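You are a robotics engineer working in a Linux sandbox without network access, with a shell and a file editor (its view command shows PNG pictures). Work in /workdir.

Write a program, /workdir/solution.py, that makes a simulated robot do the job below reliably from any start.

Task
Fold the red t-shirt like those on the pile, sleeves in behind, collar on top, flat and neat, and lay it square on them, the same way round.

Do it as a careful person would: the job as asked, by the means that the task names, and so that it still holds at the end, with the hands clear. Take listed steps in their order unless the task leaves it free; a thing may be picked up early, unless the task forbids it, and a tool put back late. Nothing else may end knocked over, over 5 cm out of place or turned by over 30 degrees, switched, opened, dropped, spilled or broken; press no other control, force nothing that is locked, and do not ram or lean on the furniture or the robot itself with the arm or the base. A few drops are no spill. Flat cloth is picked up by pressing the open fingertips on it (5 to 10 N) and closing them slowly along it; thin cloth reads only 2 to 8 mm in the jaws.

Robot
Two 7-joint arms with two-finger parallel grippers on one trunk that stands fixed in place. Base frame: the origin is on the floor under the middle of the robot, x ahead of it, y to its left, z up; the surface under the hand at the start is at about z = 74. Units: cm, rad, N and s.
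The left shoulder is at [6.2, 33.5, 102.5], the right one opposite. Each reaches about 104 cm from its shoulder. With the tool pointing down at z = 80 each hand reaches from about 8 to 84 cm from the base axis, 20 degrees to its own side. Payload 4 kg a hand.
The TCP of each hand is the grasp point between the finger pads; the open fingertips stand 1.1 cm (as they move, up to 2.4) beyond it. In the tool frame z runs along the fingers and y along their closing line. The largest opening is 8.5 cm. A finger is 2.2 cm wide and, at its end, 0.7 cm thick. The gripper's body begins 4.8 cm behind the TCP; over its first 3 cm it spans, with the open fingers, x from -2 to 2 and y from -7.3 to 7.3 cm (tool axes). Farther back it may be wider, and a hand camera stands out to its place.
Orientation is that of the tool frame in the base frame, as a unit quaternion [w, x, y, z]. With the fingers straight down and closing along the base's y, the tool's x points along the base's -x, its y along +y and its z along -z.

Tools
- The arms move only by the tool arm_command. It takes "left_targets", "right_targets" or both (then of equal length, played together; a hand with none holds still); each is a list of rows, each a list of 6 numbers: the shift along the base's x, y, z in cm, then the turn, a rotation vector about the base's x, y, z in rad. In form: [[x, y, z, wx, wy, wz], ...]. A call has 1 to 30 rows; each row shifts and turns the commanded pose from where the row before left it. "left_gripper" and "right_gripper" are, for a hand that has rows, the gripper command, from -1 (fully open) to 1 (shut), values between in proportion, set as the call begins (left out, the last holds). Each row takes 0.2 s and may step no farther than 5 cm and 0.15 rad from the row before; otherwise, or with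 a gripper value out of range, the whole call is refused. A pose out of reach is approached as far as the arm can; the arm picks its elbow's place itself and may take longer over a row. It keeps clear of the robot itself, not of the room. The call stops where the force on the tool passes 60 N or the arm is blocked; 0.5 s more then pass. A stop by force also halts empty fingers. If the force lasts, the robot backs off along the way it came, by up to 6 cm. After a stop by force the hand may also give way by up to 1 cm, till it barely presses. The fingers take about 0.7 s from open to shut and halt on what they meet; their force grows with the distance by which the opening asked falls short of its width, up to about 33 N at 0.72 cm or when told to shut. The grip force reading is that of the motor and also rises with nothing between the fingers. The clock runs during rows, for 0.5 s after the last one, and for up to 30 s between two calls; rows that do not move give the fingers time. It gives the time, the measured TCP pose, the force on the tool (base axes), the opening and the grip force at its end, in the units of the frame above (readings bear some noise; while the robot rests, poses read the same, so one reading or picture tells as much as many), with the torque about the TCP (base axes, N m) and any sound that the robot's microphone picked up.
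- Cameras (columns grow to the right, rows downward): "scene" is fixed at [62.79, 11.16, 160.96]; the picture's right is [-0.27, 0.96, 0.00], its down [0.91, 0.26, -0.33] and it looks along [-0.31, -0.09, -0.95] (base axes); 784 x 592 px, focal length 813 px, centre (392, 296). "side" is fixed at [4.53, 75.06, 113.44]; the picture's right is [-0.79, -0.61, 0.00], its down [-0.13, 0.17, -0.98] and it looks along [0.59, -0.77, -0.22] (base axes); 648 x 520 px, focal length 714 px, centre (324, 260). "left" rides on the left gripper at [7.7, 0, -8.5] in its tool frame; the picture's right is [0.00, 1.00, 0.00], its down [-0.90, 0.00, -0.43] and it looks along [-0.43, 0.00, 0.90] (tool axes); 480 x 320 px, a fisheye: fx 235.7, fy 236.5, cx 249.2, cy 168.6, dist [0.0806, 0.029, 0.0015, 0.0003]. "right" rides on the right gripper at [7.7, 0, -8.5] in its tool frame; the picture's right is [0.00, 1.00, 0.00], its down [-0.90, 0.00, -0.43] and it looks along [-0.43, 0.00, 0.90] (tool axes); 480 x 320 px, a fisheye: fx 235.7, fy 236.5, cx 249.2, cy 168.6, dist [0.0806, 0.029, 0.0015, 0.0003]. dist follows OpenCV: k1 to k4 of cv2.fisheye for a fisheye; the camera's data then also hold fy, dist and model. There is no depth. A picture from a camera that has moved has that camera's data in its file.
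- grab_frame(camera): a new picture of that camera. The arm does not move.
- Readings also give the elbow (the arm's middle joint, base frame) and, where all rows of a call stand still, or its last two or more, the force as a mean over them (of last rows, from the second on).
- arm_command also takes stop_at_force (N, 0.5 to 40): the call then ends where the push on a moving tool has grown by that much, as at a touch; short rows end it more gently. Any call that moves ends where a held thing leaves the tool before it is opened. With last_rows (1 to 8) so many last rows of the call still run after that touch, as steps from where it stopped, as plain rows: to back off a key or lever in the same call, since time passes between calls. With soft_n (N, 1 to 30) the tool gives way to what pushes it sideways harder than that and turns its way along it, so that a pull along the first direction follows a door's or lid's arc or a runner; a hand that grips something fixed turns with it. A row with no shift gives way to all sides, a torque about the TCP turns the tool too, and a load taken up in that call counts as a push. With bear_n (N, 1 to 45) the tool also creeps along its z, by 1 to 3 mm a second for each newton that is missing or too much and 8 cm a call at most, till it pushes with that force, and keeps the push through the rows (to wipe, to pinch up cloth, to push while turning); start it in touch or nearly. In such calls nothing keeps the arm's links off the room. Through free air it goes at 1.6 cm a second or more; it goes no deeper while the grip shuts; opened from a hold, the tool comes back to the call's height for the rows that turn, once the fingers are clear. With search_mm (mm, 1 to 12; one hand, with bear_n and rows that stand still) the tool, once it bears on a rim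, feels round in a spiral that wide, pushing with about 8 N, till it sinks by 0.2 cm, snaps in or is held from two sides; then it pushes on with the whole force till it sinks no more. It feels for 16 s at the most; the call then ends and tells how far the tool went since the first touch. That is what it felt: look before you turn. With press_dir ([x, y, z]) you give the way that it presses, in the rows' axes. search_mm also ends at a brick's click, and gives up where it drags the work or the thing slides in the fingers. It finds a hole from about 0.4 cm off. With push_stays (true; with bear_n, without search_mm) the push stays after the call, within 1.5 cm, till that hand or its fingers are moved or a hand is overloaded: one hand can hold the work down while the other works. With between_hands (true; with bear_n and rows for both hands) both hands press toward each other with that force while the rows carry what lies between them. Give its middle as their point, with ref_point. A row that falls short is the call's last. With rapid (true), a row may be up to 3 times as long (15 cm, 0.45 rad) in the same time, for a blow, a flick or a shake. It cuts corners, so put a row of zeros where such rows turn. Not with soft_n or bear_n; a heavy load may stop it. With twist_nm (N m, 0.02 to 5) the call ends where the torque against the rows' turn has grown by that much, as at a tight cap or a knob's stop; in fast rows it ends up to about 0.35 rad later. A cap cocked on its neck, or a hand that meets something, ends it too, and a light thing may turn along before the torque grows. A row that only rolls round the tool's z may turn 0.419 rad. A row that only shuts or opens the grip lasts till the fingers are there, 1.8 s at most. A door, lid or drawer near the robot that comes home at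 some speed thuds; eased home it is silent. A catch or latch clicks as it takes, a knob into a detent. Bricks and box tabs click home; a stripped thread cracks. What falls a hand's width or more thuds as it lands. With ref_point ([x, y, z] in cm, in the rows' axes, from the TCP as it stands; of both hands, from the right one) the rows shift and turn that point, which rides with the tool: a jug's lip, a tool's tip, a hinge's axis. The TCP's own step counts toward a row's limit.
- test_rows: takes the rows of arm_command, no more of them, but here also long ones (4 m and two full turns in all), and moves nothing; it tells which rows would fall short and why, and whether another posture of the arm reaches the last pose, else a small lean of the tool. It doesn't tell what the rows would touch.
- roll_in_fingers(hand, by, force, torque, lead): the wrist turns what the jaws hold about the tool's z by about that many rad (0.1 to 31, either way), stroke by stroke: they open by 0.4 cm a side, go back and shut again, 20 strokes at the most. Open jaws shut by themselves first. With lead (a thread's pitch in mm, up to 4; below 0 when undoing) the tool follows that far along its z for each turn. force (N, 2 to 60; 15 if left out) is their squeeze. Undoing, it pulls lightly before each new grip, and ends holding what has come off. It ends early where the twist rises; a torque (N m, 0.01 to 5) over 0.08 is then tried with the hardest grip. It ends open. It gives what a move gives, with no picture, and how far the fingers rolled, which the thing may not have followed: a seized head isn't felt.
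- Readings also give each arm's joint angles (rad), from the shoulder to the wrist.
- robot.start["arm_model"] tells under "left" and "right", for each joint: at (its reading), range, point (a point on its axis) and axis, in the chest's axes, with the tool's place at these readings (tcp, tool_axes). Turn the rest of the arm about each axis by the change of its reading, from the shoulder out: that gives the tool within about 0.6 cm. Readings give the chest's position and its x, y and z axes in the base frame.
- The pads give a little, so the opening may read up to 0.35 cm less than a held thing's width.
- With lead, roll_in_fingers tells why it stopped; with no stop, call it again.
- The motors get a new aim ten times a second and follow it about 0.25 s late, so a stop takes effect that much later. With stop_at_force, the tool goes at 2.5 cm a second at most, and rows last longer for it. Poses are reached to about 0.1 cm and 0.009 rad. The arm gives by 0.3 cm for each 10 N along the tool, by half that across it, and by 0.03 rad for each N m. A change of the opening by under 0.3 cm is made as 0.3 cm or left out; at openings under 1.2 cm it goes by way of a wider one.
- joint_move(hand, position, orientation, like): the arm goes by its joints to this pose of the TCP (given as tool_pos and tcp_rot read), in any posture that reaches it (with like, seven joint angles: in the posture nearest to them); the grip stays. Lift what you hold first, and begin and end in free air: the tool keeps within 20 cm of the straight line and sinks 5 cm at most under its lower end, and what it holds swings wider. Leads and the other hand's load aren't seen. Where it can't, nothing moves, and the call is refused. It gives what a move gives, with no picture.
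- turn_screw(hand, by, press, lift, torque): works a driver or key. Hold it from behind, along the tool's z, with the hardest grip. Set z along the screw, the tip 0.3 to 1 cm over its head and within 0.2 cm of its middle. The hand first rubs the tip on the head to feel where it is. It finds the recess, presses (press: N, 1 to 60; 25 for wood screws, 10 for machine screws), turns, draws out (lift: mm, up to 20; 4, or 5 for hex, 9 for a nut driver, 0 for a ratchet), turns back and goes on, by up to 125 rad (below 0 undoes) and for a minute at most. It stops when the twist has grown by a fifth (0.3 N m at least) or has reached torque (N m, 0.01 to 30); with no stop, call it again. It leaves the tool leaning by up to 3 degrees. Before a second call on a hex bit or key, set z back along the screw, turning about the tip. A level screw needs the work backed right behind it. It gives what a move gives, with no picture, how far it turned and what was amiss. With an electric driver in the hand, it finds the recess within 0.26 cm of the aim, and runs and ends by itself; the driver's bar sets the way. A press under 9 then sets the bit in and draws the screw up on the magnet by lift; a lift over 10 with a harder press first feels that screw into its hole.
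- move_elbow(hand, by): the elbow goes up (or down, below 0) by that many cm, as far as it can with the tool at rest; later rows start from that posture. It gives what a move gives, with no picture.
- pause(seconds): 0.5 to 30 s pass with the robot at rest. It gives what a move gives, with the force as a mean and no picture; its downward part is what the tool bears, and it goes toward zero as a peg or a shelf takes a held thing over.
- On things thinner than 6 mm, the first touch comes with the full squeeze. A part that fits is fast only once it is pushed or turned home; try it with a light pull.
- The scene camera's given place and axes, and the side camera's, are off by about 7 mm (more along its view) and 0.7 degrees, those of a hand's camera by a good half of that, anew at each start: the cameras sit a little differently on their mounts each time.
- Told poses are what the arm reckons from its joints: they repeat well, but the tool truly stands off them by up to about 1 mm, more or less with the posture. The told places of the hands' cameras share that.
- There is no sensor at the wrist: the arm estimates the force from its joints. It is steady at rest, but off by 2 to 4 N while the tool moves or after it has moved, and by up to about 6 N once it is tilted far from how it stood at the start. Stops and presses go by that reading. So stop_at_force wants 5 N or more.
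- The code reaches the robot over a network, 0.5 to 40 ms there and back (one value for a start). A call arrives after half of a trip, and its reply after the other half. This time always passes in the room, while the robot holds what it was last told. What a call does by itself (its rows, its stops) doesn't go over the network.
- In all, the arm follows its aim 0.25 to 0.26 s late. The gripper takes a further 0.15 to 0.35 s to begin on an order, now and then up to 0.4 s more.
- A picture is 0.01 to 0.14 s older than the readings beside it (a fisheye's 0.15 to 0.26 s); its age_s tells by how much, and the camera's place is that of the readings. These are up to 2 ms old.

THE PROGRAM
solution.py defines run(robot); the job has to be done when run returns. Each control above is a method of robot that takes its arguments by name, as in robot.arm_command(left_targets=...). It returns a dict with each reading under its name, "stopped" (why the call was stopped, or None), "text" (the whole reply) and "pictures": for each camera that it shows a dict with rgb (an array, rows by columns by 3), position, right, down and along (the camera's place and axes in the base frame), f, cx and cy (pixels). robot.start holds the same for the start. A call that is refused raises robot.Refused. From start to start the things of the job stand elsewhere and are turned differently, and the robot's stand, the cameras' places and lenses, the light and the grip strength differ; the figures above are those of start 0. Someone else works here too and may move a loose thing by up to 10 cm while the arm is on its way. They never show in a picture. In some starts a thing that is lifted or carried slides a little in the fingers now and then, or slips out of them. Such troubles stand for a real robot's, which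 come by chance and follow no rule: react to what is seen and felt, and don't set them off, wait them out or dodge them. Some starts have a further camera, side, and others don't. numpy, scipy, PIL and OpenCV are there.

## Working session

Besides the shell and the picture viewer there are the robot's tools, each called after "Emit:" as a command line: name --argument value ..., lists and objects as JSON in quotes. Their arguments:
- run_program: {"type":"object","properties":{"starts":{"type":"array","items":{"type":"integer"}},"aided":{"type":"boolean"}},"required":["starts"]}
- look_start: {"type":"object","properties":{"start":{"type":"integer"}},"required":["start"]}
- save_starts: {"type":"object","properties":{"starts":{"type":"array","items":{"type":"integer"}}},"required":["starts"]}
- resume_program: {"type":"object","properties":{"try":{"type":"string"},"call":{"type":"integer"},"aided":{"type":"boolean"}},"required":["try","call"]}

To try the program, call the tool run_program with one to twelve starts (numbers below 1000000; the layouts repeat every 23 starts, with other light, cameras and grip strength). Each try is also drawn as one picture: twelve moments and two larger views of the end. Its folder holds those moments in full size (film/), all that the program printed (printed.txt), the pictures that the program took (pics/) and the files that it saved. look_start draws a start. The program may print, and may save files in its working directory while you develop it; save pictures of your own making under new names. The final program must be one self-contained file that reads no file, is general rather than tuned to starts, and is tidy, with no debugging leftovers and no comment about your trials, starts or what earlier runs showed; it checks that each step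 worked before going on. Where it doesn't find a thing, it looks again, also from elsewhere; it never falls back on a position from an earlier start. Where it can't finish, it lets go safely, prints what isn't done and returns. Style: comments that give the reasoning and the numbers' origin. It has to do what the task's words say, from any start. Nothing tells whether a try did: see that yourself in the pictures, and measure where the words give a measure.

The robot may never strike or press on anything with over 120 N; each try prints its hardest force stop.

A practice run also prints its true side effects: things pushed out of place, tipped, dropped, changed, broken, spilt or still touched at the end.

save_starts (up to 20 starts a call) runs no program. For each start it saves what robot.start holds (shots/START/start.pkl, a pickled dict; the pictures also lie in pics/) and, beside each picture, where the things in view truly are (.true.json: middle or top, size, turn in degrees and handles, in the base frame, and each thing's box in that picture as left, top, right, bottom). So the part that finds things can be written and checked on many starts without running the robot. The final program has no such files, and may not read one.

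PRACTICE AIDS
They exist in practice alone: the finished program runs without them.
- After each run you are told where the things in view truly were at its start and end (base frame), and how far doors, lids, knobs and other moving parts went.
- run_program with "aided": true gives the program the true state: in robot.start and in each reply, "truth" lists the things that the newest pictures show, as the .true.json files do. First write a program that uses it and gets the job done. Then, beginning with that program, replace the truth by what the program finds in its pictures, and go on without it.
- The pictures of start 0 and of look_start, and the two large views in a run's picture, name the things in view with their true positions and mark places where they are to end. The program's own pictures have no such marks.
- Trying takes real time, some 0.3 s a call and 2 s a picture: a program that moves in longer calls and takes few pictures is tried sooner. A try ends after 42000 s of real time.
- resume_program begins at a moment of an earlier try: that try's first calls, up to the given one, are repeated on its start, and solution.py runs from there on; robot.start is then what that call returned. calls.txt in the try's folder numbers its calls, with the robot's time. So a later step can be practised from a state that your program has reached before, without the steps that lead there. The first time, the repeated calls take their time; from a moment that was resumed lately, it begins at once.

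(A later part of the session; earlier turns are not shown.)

Emit:
run_program --starts '[92,95,97,98,99,100,104,105,107,111,128,134]' --aided true

```text
start 92: the program ran to its end; ended at 731 s after 405 calls; force stops 0; side effects: wash tee is still touched; picture: runs/021_start92/film.png
truly, at the start (base frame, cm): red t-shirt middle [53.6, 7.7, 76.6], its own corners (two of the hem, then the upper outer ends) [[55.2, 6.7, 74.1], [53.0, 13.0, 74.1], [51.5, 16.9, 74.5], [58.7, -0.8, 74.1]], the middle of its top edge [55.7, 19.0, 74.1], 24% lying open; folded teal t-shirt middle [58.6, -20.1, 77.1], turned -97.0 degrees; folded grey t-shirt middle [59.6, -20.5, 75.0], turned -100.0 degrees
truly, at the end (base frame, cm): red t-shirt middle [51.1, 11.5, 76.4], its own corners (two of the hem, then the upper outer ends) [[72.3, 17.2, 82.2], [50.6, 35.5, 82.6], [33.5, 18.1, 74.4], [57.6, -2.8, 74.1]], the middle of its top edge [40.0, -4.3, 74.2], 77% lying open; folded grey t-shirt middle [59.6, -20.5, 75.0], turned -100.0 degrees; folded teal t-shirt middle [58.7, -20.1, 77.1], turned -97.0 degrees
Not done yet: the folded shirt is not square
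Not done yet: the shirt does not lie flat
LATE

start 95: the program ran to its end; ended at 448 s after 271 calls; force stops 0; side effects: none; picture: runs/021_start95/film.png
truly, at the start (base frame, cm): red t-shirt middle [51.0, -0.8, 76.6], its own corners (two of the hem, then the upper outer ends) [[52.8, -1.4, 74.1], [49.3, 4.3, 74.1], [47.1, 7.9, 74.5], [57.8, -8.0, 74.1]], the middle of its top edge [50.8, 10.7, 74.1], 24% lying open; folded teal t-shirt middle [47.5, -30.7, 77.1], turned -92.0 degrees; folded grey t-shirt middle [48.5, -30.6, 75.0], turned -95.0 degrees
truly, at the end (base frame, cm): red t-shirt middle [61.2, 13.5, 75.1], its own corners (two of the hem, then the upper outer ends) [[63.4, 23.0, 74.6], [68.8, 16.8, 74.6], [62.5, 19.0, 74.6], [51.0, 22.8, 75.0]], the middle of its top edge [70.8, 20.9, 74.2], 33% lying open; folded teal t-shirt middle [47.5, -30.7, 77.1], turned -92.0 degrees; folded grey t-shirt middle [48.5, -30.6, 75.0], turned -95.0 degrees
Not done yet: stopped in row 4 (right hand): the held thing left the tool; the commanded pose is now the measured one
Not done yet: stopped in row 4 (left hand): the held thing left the tool; the commanded pose is now the measured one
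Not done yet: the folded shirt is not square
Giving up: the red shirt does not lie folded neatly on the pile.

start 97: the program ran to its end; ended at 298 s after 206 calls; force stops 0; side effects: none; picture: runs/021_start97/film.png
truly, at the start (base frame, cm): red t-shirt middle [59.5, 2.9, 76.6], its own corners (two of the hem, then the upper outer ends) [[61.2, 2.0, 74.1], [58.3, 8.1, 74.1], [56.5, 11.9, 74.5], [65.4, -5.1, 74.1]], the middle of its top edge [60.5, 14.3, 74.1], 24% lying open; folded teal t-shirt middle [51.6, -26.6, 77.1], turned -116.0 degrees; folded grey t-shirt middle [52.5, -26.1, 75.0], turned -119.0 degrees
truly, at the end (base frame, cm): red t-shirt middle [51.2, -26.2, 79.5], its own corners (two of the hem, then the upper outer ends) [[61.0, -25.6, 78.3], [56.2, -34.9, 78.9], [54.2, -23.6, 78.7], [50.7, -31.4, 79.4]], the middle of its top edge [61.0, -31.6, 78.4], 29% lying open; folded teal t-shirt middle [51.6, -26.6, 77.1], turned -116.0 degrees; folded grey t-shirt middle [52.5, -26.1, 75.0], turned -119.0 degrees
Done: the red shirt lies folded on the pile.

start 98: the program ran to its end; ended at 322 s after 224 calls; force stops 0; side effects: none; picture: runs/021_start98/film.png
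truly, at the start (base frame, cm): red t-shirt middle [56.3, 5.4, 76.6], its own corners (two of the hem, then the upper outer ends) [[58.1, 4.8, 74.1], [54.4, 10.4, 74.1], [52.1, 13.9, 74.5], [63.3, -1.7, 74.1]], the middle of its top edge [55.7, 16.8, 74.1], 24% lying open; folded teal t-shirt middle [48.2, -31.2, 77.1], turned -61.0 degrees; folded grey t-shirt middle [48.9, -30.7, 75.0], turned -64.0 degrees
truly, at the end (base frame, cm): red t-shirt middle [47.2, -31.2, 79.3], its own corners (two of the hem, then the upper outer ends) [[51.9, -22.9, 79.3], [56.4, -31.1, 79.5], [46.8, -25.3, 79.6], [50.4, -32.5, 78.7]], the middle of its top edge [57.7, -26.7, 78.3], 30% lying open; folded teal t-shirt middle [48.2, -31.2, 77.1], turned -61.0 degrees; folded grey t-shirt middle [48.9, -30.7, 75.0], turned -64.0 degrees
Done: the red shirt lies folded on the pile.

start 99: the program ran to its end; ended at 766 s after 473 calls; force stops 0; side effects: none; picture: runs/021_start99/film.png
truly, at the start (base frame, cm): red t-shirt middle [62.1, -3.6, 76.6], its own corners (two of the hem, then the upper outer ends) [[64.0, -4.0, 74.1], [59.9, 1.3, 74.1], [57.2, 4.5, 74.5], [69.6, -10.0, 74.1]], the middle of its top edge [60.6, 7.8, 74.1], 24% lying open; folded teal t-shirt middle [61.3, -37.2, 77.1], turned -69.0 degrees; folded grey t-shirt middle [62.1, -36.3, 75.0], turned -71.0 degrees
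truly, at the end (base frame, cm): red t-shirt middle [60.7, -37.0, 79.4], its own corners (two of the hem, then the upper outer ends) [[66.0, -29.7, 79.1], [68.0, -36.9, 79.2], [62.1, -31.5, 79.6], [58.9, -35.3, 78.7]], the middle of its top edge [71.0, -32.8, 78.3], 29% lying open; folded teal t-shirt middle [61.3, -37.1, 77.1], turned -69.0 degrees; folded grey t-shirt middle [62.1, -36.3, 75.0], turned -71.0 degrees
Not done yet: the folded shirt is not of the pile's size
LATE

start 100: the program ran to its end; ended at 701 s after 456 calls; force stops 0; side effects: none; picture: runs/021_start100/film.png
truly, at the start (base frame, cm): red t-shirt middle [49.0, 16.3, 76.6], its own corners (two of the hem, then the upper outer ends) [[50.7, 15.6, 74.1], [47.5, 21.4, 74.1], [45.4, 25.1, 74.5], [55.4, 8.7, 74.1]], the middle of its top edge [49.3, 27.8, 74.1], 24% lying open; folded teal t-shirt middle [47.2, -29.7, 77.1], turned -96.0 degrees; folded grey t-shirt middle [48.2, -30.0, 75.0], turned -99.0 degrees
truly, at the end (base frame, cm): red t-shirt middle [46.4, -29.4, 79.6], its own corners (two of the hem, then the upper outer ends) [[54.5, -24.9, 79.1], [53.1, -35.0, 79.0], [52.8, -28.4, 78.7], [44.3, -24.9, 79.3]], the middle of its top edge [56.8, -29.5, 78.3], 29% lying open; folded teal t-shirt middle [47.2, -29.7, 77.1], turned -96.0 degrees; folded grey t-shirt middle [48.2, -30.0, 75.0], turned -99.0 degrees
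Not done yet: forced
Not done yet: the folded shirt is not of the pile's size
Not done yet: the folded shirt is not of the pile's size
Giving up: the red shirt does not lie folded neatly on the pile.

start 104: the program ran to its end; ended at 532 s after 365 calls; force stops 0; side effects: none; picture: runs/021_start104/film.png
truly, at the start (base frame, cm): red t-shirt middle [52.0, -15.5, 76.6], its own corners (two of the hem, then the upper outer ends) [[53.9, -15.5, 74.1], [48.6, -11.4, 74.1], [45.2, -8.8, 74.5], [60.8, -19.9, 74.1]], the middle of its top edge [47.7, -4.8, 74.1], 24% lying open; folded teal t-shirt middle [56.6, -53.2, 77.1], turned -112.0 degrees; folded grey t-shirt middle [57.5, -52.8, 75.0], turned -115.0 degrees
truly, at the end (base frame, cm): red t-shirt middle [56.2, -54.1, 79.4], its own corners (two of the hem, then the upper outer ends) [[66.3, -52.6, 78.9], [62.0, -60.0, 79.0], [56.9, -61.5, 80.1], [56.9, -57.7, 79.8]], the middle of its top edge [66.5, -57.1, 78.3], 29% lying open; folded teal t-shirt middle [56.6, -53.2, 77.1], turned -112.0 degrees; folded grey t-shirt middle [57.5, -52.8, 75.0], turned -115.0 degrees
Not done yet: forced
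Done: the red shirt lies folded on the pile.

start 105: the program ran to its end; ended at 316 s after 209 calls; force stops 0; side effects: none; picture: runs/021_start105/film.png
truly, at the start (base frame, cm): red t-shirt middle [67.9, -39.7, 76.6], its own corners (two of the hem, then the upper outer ends) [[68.9, -41.3, 74.1], [69.9, -34.7, 74.1], [70.4, -30.5, 74.5], [68.4, -49.5, 74.1]], the middle of its top edge [75.1, -30.7, 74.1], 24% lying open; folded teal t-shirt middle [48.9, -61.2, 77.1], turned -134.0 degrees; folded grey t-shirt middle [49.9, -61.6, 75.0], turned -136.0 degrees
truly, at the end (base frame, cm): red t-shirt middle [49.0, -60.3, 79.4], its own corners (two of the hem, then the upper outer ends) [[56.4, -64.1, 79.1], [53.2, -68.1, 79.5], [51.6, -61.2, 79.6], [47.8, -61.5, 78.7]], the middle of its top edge [56.6, -67.4, 78.3], 27% lying open; folded teal t-shirt middle [48.9, -61.2, 77.1], turned -134.0 degrees; folded grey t-shirt middle [49.9, -61.6, 75.0], turned -136.0 degrees
Done: the red shirt lies folded on the pile.

start 107: the program ran to its end; ended at 789 s after 493 calls; force stops 0; side effects: wash tee is still touched; picture: runs/021_start107/film.png
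truly, at the start (base frame, cm): red t-shirt middle [59.9, 17.1, 76.6], its own corners (two of the hem, then the upper outer ends) [[61.8, 16.7, 74.1], [57.6, 21.9, 74.1], [55.0, 25.2, 74.5], [67.5, 10.7, 74.1]], the middle of its top edge [58.3, 28.5, 74.1], 24% lying open; folded teal t-shirt middle [43.6, -25.9, 77.1], turned -82.0 degrees; folded grey t-shirt middle [44.8, -24.9, 75.0], turned -85.0 degrees
truly, at the end (base frame, cm): red t-shirt middle [54.2, 15.0, 74.7], its own corners (two of the hem, then the upper outer ends) [[66.5, 34.5, 75.3], [71.8, 29.5, 75.2], [45.3, 8.1, 75.6], [48.6, 5.4, 75.7]], the middle of its top edge [41.4, 2.5, 74.8], 51% lying open; folded grey t-shirt middle [44.8, -24.9, 75.0], turned -85.0 degrees; folded teal t-shirt middle [43.6, -25.9, 77.1], turned -82.0 degrees
Not done yet: forced
Not done yet: the folded shirt is not square
LATE

start 111: the program ran to its end; ended at 896 s after 1087 calls; force stops 0; side effects: none; picture: runs/021_start111/film.png
truly, at the start (base frame, cm): red t-shirt middle [63.6, 45.0, 76.6], its own corners (two of the hem, then the upper outer ends) [[65.2, 43.8, 74.1], [63.5, 50.3, 74.1], [62.4, 54.4, 74.5], [67.9, 36.0, 74.1]], the middle of its top edge [66.8, 56.0, 74.1], 24% lying open; folded teal t-shirt middle [68.7, -0.6, 77.1], turned -58.0 degrees
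truly, at the end (base frame, cm): red t-shirt middle [54.1, 36.0, 74.1], its own corners (two of the hem, then the upper outer ends) [[58.8, 62.3, 75.0], [80.5, 40.1, 75.5], [62.8, 10.6, 75.2], [34.4, 44.0, 68.2]], the middle of its top edge [39.4, 22.6, 74.2], 95% lying open

    yield from chunks
    yield buf + _floatstr(value)
                ~~~~~~~~~^^^^^^^
RecursionError: maximum recursion depth exceeded

start 128: the program ran to its end; ended at 398 s after 260 calls; force stops 0; side effects: none; picture: runs/021_start128/film.png
truly, at the start (base frame, cm): red t-shirt middle [67.9, -39.7, 76.6], its own corners (two of the hem, then the upper outer ends) [[68.9, -41.3, 74.1], [69.9, -34.7, 74.1], [70.4, -30.5, 74.5], [68.4, -49.6, 74.1]], the middle of its top edge [75.1, -30.7, 74.1], 24% lying open; folded teal t-shirt middle [48.9, -61.2, 77.1], turned -134.0 degrees; folded grey t-shirt middle [49.9, -61.6, 75.0], turned -137.0 degrees
truly, at the end (base frame, cm): red t-shirt middle [64.2, -29.4, 75.1], its own corners (two of the hem, then the upper outer ends) [[73.5, -30.5, 74.8], [69.3, -37.3, 75.0], [70.8, -26.4, 75.9], [66.9, -35.1, 74.8]], the middle of its top edge [73.5, -35.9, 74.2], 29% lying open; folded teal t-shirt middle [48.9, -61.2, 77.1], turned -134.0 degrees; folded grey t-shirt middle [49.9, -61.6, 75.0], turned -137.0 degrees
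Not done yet: the shirt lies askew
Not done yet: the folded shirt is not square
Not done yet: stopped in row 5 (right hand): the held thing left the tool; the commanded pose is now the measured one
Giving up: the red shirt does not lie folded neatly on the pile.

start 134: the program ran to its end; ended at 296 s after 206 calls; force stops 0; side effects: none; picture: runs/021_start134/film.png
truly, at the start (base frame, cm): red t-shirt middle [63.6, 45.0, 76.6], its own corners (two of the hem, then the upper outer ends) [[65.1, 43.8, 74.1], [63.5, 50.3, 74.1], [62.4, 54.4, 74.5], [67.9, 36.1, 74.1]], the middle of its top edge [66.8, 56.0, 74.1], 24% lying open; folded teal t-shirt middle [68.7, -0.6, 77.1], turned -58.0 degrees; folded grey t-shirt middle [69.3, -0.1, 75.0], turned -61.0 degrees
truly, at the end (base frame, cm): red t-shirt middle [68.5, -0.5, 79.3], its own corners (two of the hem, then the upper outer ends) [[72.0, 7.7, 79.1], [76.3, 0.4, 79.4], [70.0, 0.1, 79.2], [71.2, -1.0, 78.6]], the middle of its top edge [76.5, 5.9, 78.3], 29% lying open
Done: the red shirt lies folded on the pile.
```

```bash
cd /workdir; ls; ls w; wc -l w/a_motion.py w/b_vision.py w/c_plan.py w/c_job.py; ls runs | tail -15
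```

```text
pics
runs
shots
solution.py
start0
w
a_motion.py
b_vision.py
build.sh
c_job.py
c_plan.py
cam.py
crop.py
ds.pkl
ds.py
e2.py
e3.py
lib0.py
m1.pkl
m1.py
m2.py
m3.py
m_scene0.png
m_scene1.png
mock.py
mock2.py
mock3.py
mont.py
o1.png
o1.py
old2_a_motion.py
old2_c_job.py
old3_a_motion.py
old3_b_vision.py
old3_c_job.py
old4_a_motion.py
old4_b_vision.py
old4_c_job.py
old5_a_motion.py
old5_b_vision.py
old5_c_job.py
old6_a_motion.py
old6_b_vision.py
old6_c_job.py
old7_a_motion.py
old7_b_vision.py
old7_c_job.py
old7_c_plan.py
old8_a_motion.py
old8_b_vision.py
old8_c_job.py
old8_c_plan.py
old_c_job.py
p1.py
p2.py
p3.py
p4.py
ps.log
q1.py
q2.py
q3.py
q4.py
red.py
rs.py
s.png
s2.png
scenes
sheet.py
t1.py
t2.py
t3.py
t4.py
t5.py
t6.py
t7.py
t8.py
t9.py
v6.py
v6b.py
x_b10.py
x_b4.py
x_b5.py
x_b6.py
x_b7.py
x_b8.py
x_b9.py
x_cal.py
x_e1.py
x_e2.py
x_log.py
x_p1.py
x_res.py
x_survey.py
x_under.py
x_var.py
z1.png
z1.py
  295 w/a_motion.py
  284 w/b_vision.py
  156 w/c_plan.py
  655 w/c_job.py
 1390 total
020_start85
020_start88
020_start91
021_start100
021_start104
021_start105
021_start107
021_start111
021_start128
021_start134
021_start92
021_start95
021_start97
021_start98
021_start99
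```

```bash
cd /workdir; cat w/a_motion.py
```

```text
"""Folds the red t-shirt and lays it on the pile.

The heap is drawn out and spread by its corners till the hem lies free. Hung by the hem, the shirt
is laid flat on its face. Both sides are folded onto its back and the shoulders onto the hem, and
both hands carry it to the pile. Lengths are in cm, angles in rad.
"""
import re
from contextlib import suppress
from functools import cache
from itertools import product

import cv2
import numpy as np
from scipy import ndimage
from scipy.spatial.transform import Rotation

LEFT, RIGHT = "left", "right"
HANDS = (LEFT, RIGHT)
SIDE = {LEFT: 1, RIGHT: -1}
OTHER = {LEFT: RIGHT, RIGHT: LEFT}
UP = np.array([0.0, 0.0, 1.0])


class Mishap(Exception):
    """A step did not work as planned; the job starts again from a fresh look."""


class Missed(Mishap):
    """The cloth was not where the fingers went for it; the step can be tried again."""


def require(condition, otherwise):
    if not condition:
        raise Mishap(otherwise)


# ---------------------------------------------------------------- plane geometry

def unit(a):
    return np.stack([np.cos(a), np.sin(a)], -1)


def angle(v):
    v = np.asarray(v)
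    return np.arctan2(v[..., 1], v[..., 0])


def wrap(a):
    return (a + np.pi) % (2 * np.pi) - np.pi


def length(v):
    return np.linalg.norm(v, axis=-1)


def placed(place, points):
    """Points (u ahead, v to the left) of the frame place = (x, y, turn), in the base frame."""
    place, points = np.asarray(place, float), np.asarray(points, float)
    ahead, left = unit(place[..., 2]), unit(place[..., 2] + np.pi / 2)
    return place[..., :2] + points[..., :1] * ahead + points[..., 1:] * left


def seen_from(place, points):
    """The inverse of placed."""
    d = np.asarray(points, float) - place[:2]
    return np.stack([d @ unit(place[2]), d @ unit(place[2] + np.pi / 2)], -1)


def ahead_of(place, by):
    return place + np.r_[by * unit(place[2]), 0]


def mirrored(half):
    return half + [(u, -v) for u, v in half[::-1]]


def lattice(us, vs):
    return np.stack(np.meshgrid(us, vs, indexing="ij"), -1)


def along_line(points, step):
    """Evenly spaced points along a polyline."""
    points = np.asarray(points, float)
    run = np.r_[0, np.cumsum(length(np.diff(points, axis=0)))]
    at = np.arange(0, run[-1], step)
    return np.stack([np.interp(at, run, column) for column in points.T], -1)


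# ---------------------------------------------------------------- the arms
# A pose is (x, y, z, heading, lean x, lean y): the place of the shut fingertips, the compass
# direction of the camera's side of the hand, and how far the fingers point away from straight down.

SHOULDER = {hand: np.array([6.2, 33.4 * SIDE[hand], 102.5]) for hand in HANDS}
UPPER_ARM, FOREARM, HAND_LENGTH = 42.1, 31.45, 33.35    # from the joints of the arm model
FULL_STRETCH = 71.0                                     # shoulder to wrist; the elbow is straight at 73.5
TIP = 2.4                                               # shut fingertips beyond the TCP
CAMERA = np.array([7.7, 0.0, -8.5 - TIP])               # from the fingertips, in tool axes
WIDE_OPEN = 8.5


def tool_axes(pose):
    c, s = unit(pose[3])
    straight_down = np.array([[c, s, 0], [s, -c, 0], [0, 0, -1.0]])
    return Rotation.from_rotvec([pose[5], -pose[4], 0]).as_matrix() @ straight_down


def bearing(hand, point):
    return angle(np.asarray(point)[..., :2] - SHOULDER[hand][:2])


def raised(pose, by):
    return pose + np.array([0, 0, by, 0, 0, 0])


def nearer_hand(point):
    return min(HANDS, key=lambda hand: length(point - SHOULDER[hand][:2]))


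def wrist(point, lean):
    tilt = length(lean)[..., None]
    return point - HAND_LENGTH * np.concatenate([lean * np.sinc(tilt / np.pi), -np.cos(tilt)], -1)


def stretch(hand, point, lean):
    return length(wrist(point, lean) - SHOULDER[hand])


def cramp(hand, point, lean):
    """How far the wrist is too near. The elbow shuts at 30 cm, and an upright upper arm makes
    the shoulder spin round: the wrist keeps 7.5 cm more than a forearm from that elbow."""
    arm = wrist(point, lean) - SHOULDER[hand]
    return np.maximum(np.maximum(33 - length(arm), FOREARM + 7.5 - length(arm - UPPER_ARM * UP)), 0)


def elbow(hand, joint):
    """The elbow's place for a wrist at `joint`: up, in the upright plane through shoulder and wrist."""
    reach = length(joint - SHOULDER[hand])[..., None]
    arm = (joint - SHOULDER[hand]) / reach
    above = UP - arm * arm[..., 2:]
    rise = np.arccos(np.minimum((reach ** 2 + UPPER_ARM ** 2 - FOREARM ** 2) / (2 * reach * UPPER_ARM), 1))
    return SHOULDER[hand] + UPPER_ARM * (np.cos(rise) * arm + np.sin(rise) * above / length(above)[..., None])


def in_air(hand, xy, z, heading, lean=(0.0, 0.0)):
    """The pose at a point with the given lean, changed along the arm as little as the arm allows."""
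    point, extra = np.r_[xy, z], np.arange(-0.9, 1.8, 0.01)
    # At the very end of its reach the hand has to point along the arm.
    leans = np.clip(2 - extra / 0.6, 0, 1)[:, None] * lean + extra[:, None] * unit(bearing(hand, xy))
    need, joint = stretch(hand, point, leans), wrist(point, leans)
    bend = np.arccos(np.clip(((joint - elbow(hand, joint)) * (point - joint)).sum(1) / FOREARM / HAND_LENGTH, -1, 1))
    # The wrist bends by 2.04 rad at most.
    beyond = np.maximum(need - max(69.0, need.min() + 0.6), 0) + cramp(hand, point, leans) + 200 * np.maximum(bend - 1.97, 0)
    return np.r_[point, heading, leans[np.argmin(beyond + np.abs(extra))]]


def facing_out(hand, xy, heading, later=0.0):
    """Of the two headings along a line, the one that points away from the shoulder halfway
    through a later turn of the wrist."""
    out = bearing(hand, xy) - later / 2
    return out + (heading - out + np.pi / 2) % np.pi - np.pi / 2


def on_cloth(hand, xy, z, heading, opening, lean=np.zeros(2)):
    """The pose that sets the open fingers down at height z, or None if out of reach.

    To reach farther the hand adds to the given lean only square to its closing line, which keeps
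    both tips at their heights; where that is not enough, its heading gives way toward the arm's.
    """
    pitch, roll = lean @ unit(heading), lean @ unit(heading + np.pi / 2)
    short = np.interp(opening, [0, 2, 4, 6, 8.5], [0, 0.05, 0.23, 0.55, 1.3])    # open fingers are shorter
    z += (opening / 2 + 0.35) * abs(np.sin(roll)) - short
    off = heading - bearing(hand, xy)
    way = 1 if abs(off) < np.pi / 2 else -1
    for share, most in ((0, 0.6), (0.25, 0.6), (0.5, 0.6), (0.75, 0.7), (1, 1.1)):
        turned = heading - share * ((off + np.pi / 2) % np.pi - np.pi / 2)
        # Leaning back by over 0.6 rad would bring the camera down on the table.
        for tilt in way * np.arange(way * pitch, most if way > 0 else 0.6, 0.02):
            # A leaning finger, 2.2 cm wide, stands on one corner.
            point = np.r_[xy + 0.5 * np.clip(4 * tilt, -1, 1) * unit(turned), z + 1.1 * abs(np.sin(tilt))]
            lean = tilt * unit(turned) + roll * unit(turned + np.pi / 2)
            if max(stretch(hand, point + dz * UP, lean) for dz in (0, 2.5)) < FULL_STRETCH:
                return np.r_[point, turned, lean]
    return None


class Arms:
    """Moves the hands through poses and keeps track of where they were sent."""

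    def __init__(self, robot):
        self.robot, self.reading = robot, robot.start
        self.aim = {hand: self.unwound(hand) for hand in HANDS}
        self.mount = {hand: np.zeros(6) for hand in HANDS}

    def call(self, control, **arguments):
        try:
            self.reading = control(**arguments)
        except self.robot.Refused as refusal:
            raise Mishap("a move was refused: %s" % refusal) from None

    def unwound(self, hand):
        """The measured pose; the last joint tells which way round its heading is wound."""
        wound = -SIDE[hand] * self.reading[hand + "_joint angles"][6]
        return self.measured(hand, bearing(hand, self.reading[hand + "_tool_pos"]) + wound)

    def untangle(self):
        """An arm whose shoulder is turned round backward soon meets its limits: turn it forward."""
        for hand in HANDS:
            if abs(self.reading[hand + "_joint angles"][0]) > 1.5:
                pose = np.r_[SHOULDER[hand] + (40, 0, 4), 0, 0, 0]
                turn = np.roll(Rotation.from_matrix(tool_axes(pose)).as_quat(), 1)
                self.call(self.robot.joint_move, hand=hand, position=(pose[:3] + TIP * UP).tolist(),
                          orientation=turn.tolist(), like=[0, 0.35, 0, 1.45, 0, 1.4, 0])
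                self.aim[hand] = self.unwound(hand)

    def raise_elbows(self):
        """Over many moves an elbow drifts sideways, toward the other arm or a wall: bring it back up."""
        for hand in HANDS:
            pose = self.aim[hand]
            square = unit(bearing(hand, wrist(pose[:3], pose[4:])) + np.pi / 2)
            if abs((self.reading[hand + "_elbow"] - SHOULDER[hand])[:2] @ square) > 12:
                self.call(self.robot.move_elbow, hand=hand, by=30)

    def measured(self, hand, heading):
        axes = Rotation.from_quat(np.roll(self.reading[hand + "_tcp_rot"], -1)).as_matrix()
        fingers = axes[:, 2]
        lean = unit(angle(fingers)) * np.arccos(np.clip(-fingers[2], -1, 1))
        upright = Rotation.from_rotvec([-lean[1], lean[0], 0]).apply(axes[:, 0])
        tip = self.reading[hand + "_tool_pos"] + TIP * fingers
        return np.r_[tip, heading + wrap(angle(upright) - heading), lean]

    def opening(self, hand):
        return self.reading[hand + "_gripper_width"]

    def holds(self, hand):
        """Shut fingers read 0 when empty, and from 0.07 to 1 with cloth between them."""
        return 0.03 < self.opening(hand) < 1.8

    def holds_firmly(self, hand):
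        """Fingers that stall on under 2 mm of cloth before their force has built up lose it."""
        return self.holds(hand) and (self.opening(hand) > 0.2 or self.reading[hand + "_gripper_force"] > 8)

    @staticmethod
    def rows(start, end, count):
        poses = np.linspace(start, end, count + 1)
        axes = np.array([tool_axes(pose) for pose in poses])
        shifts = np.diff(poses[:, :3] - TIP * axes[:, :, 2], axis=0)
        turns = Rotation.from_matrix(axes[1:] @ axes[:-1].transpose(0, 2, 1)).as_rotvec()
        return np.hstack([shifts, turns])

    def move(self, paths, opening=None, **options):
        """Takes each hand through its list of poses, all in step; opening is set at the start."""
        rows, sent = {hand: [] for hand in paths}, {hand: [self.aim[hand]] for hand in paths}
        for poses in zip(*paths.values()):
            count = 1
            while True:
                leg = {h: self.rows(sent[h][-1], pose, count) for h, pose in zip(paths, poses)}
                every = np.vstack(list(leg.values()))
                excess = max(length(every[:, :3]).max() / 4.95, length(every[:, 3:]).max() / 0.148)
                if excess <= 1:
                    break
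                count = max(count + 1, int(count * excess))
            for hand, pose in zip(paths, poses):
                rows[hand] += leg[hand].tolist()
                sent[hand] += list(np.linspace(sent[hand][-1], pose, count + 1)[1:])
        total = max(map(len, rows.values()), default=0)
        if opening is not None:
            options.update({hand + "_gripper": 1 - 2 * opening / WIDE_OPEN for hand in paths})
        for first in range(0, total, 30):
            last = min(first + 30, total)
            targets = {hand + "_targets": rows[hand][first:last] for hand in paths}
            self.call(self.robot.arm_command, **targets, **options)
            # A row that the arm can't quite reach ends the call.
            short = re.search(r"out of reach.*?row (\d+)", self.reading["text"])
            last, trouble = first + int(short[1]) if short else last, self.reading["stopped"]
            for hand in paths:
                passed = np.array(sent[hand][first:last + 1])
                nearest = passed[np.argmin(length(passed[:, :3] - self.reading[hand + "_tool_pos"]))]
                self.aim[hand] = self.measured(hand, nearest[3])
                if length(self.aim[hand][:3] - passed[-1, :3]) > 3:
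                    trouble = trouble or "the %s hand fell short" % hand
            require(not trouble, trouble)
            if short:
                return self.move({hand: sent[hand][last + 1:] for hand in paths}, **options)
            self.aim.update({hand: sent[hand][last] for hand in paths})

    def picture(self, hand):
        """A picture by this hand's camera, with balls that cover the other arm."""
        shot = dict(self.robot.grab_frame(camera=hand)["pictures"][hand], hand=hand)
        pose = self.aim[OTHER[hand]]
        axes = tool_axes(pose)
        limb = [pose[:3] - 4 * axes[:, 2], pose[:3] - HAND_LENGTH * axes[:, 2],
                self.reading[OTHER[hand] + "_elbow"], SHOULDER[OTHER[hand]]]
        shot["balls"] = [(point, 7.5) for point in along_line(limb, 7)] + [(pose[:3] + axes @ CAMERA, 5)]
        return remounted(shot, self.mount[hand])
```

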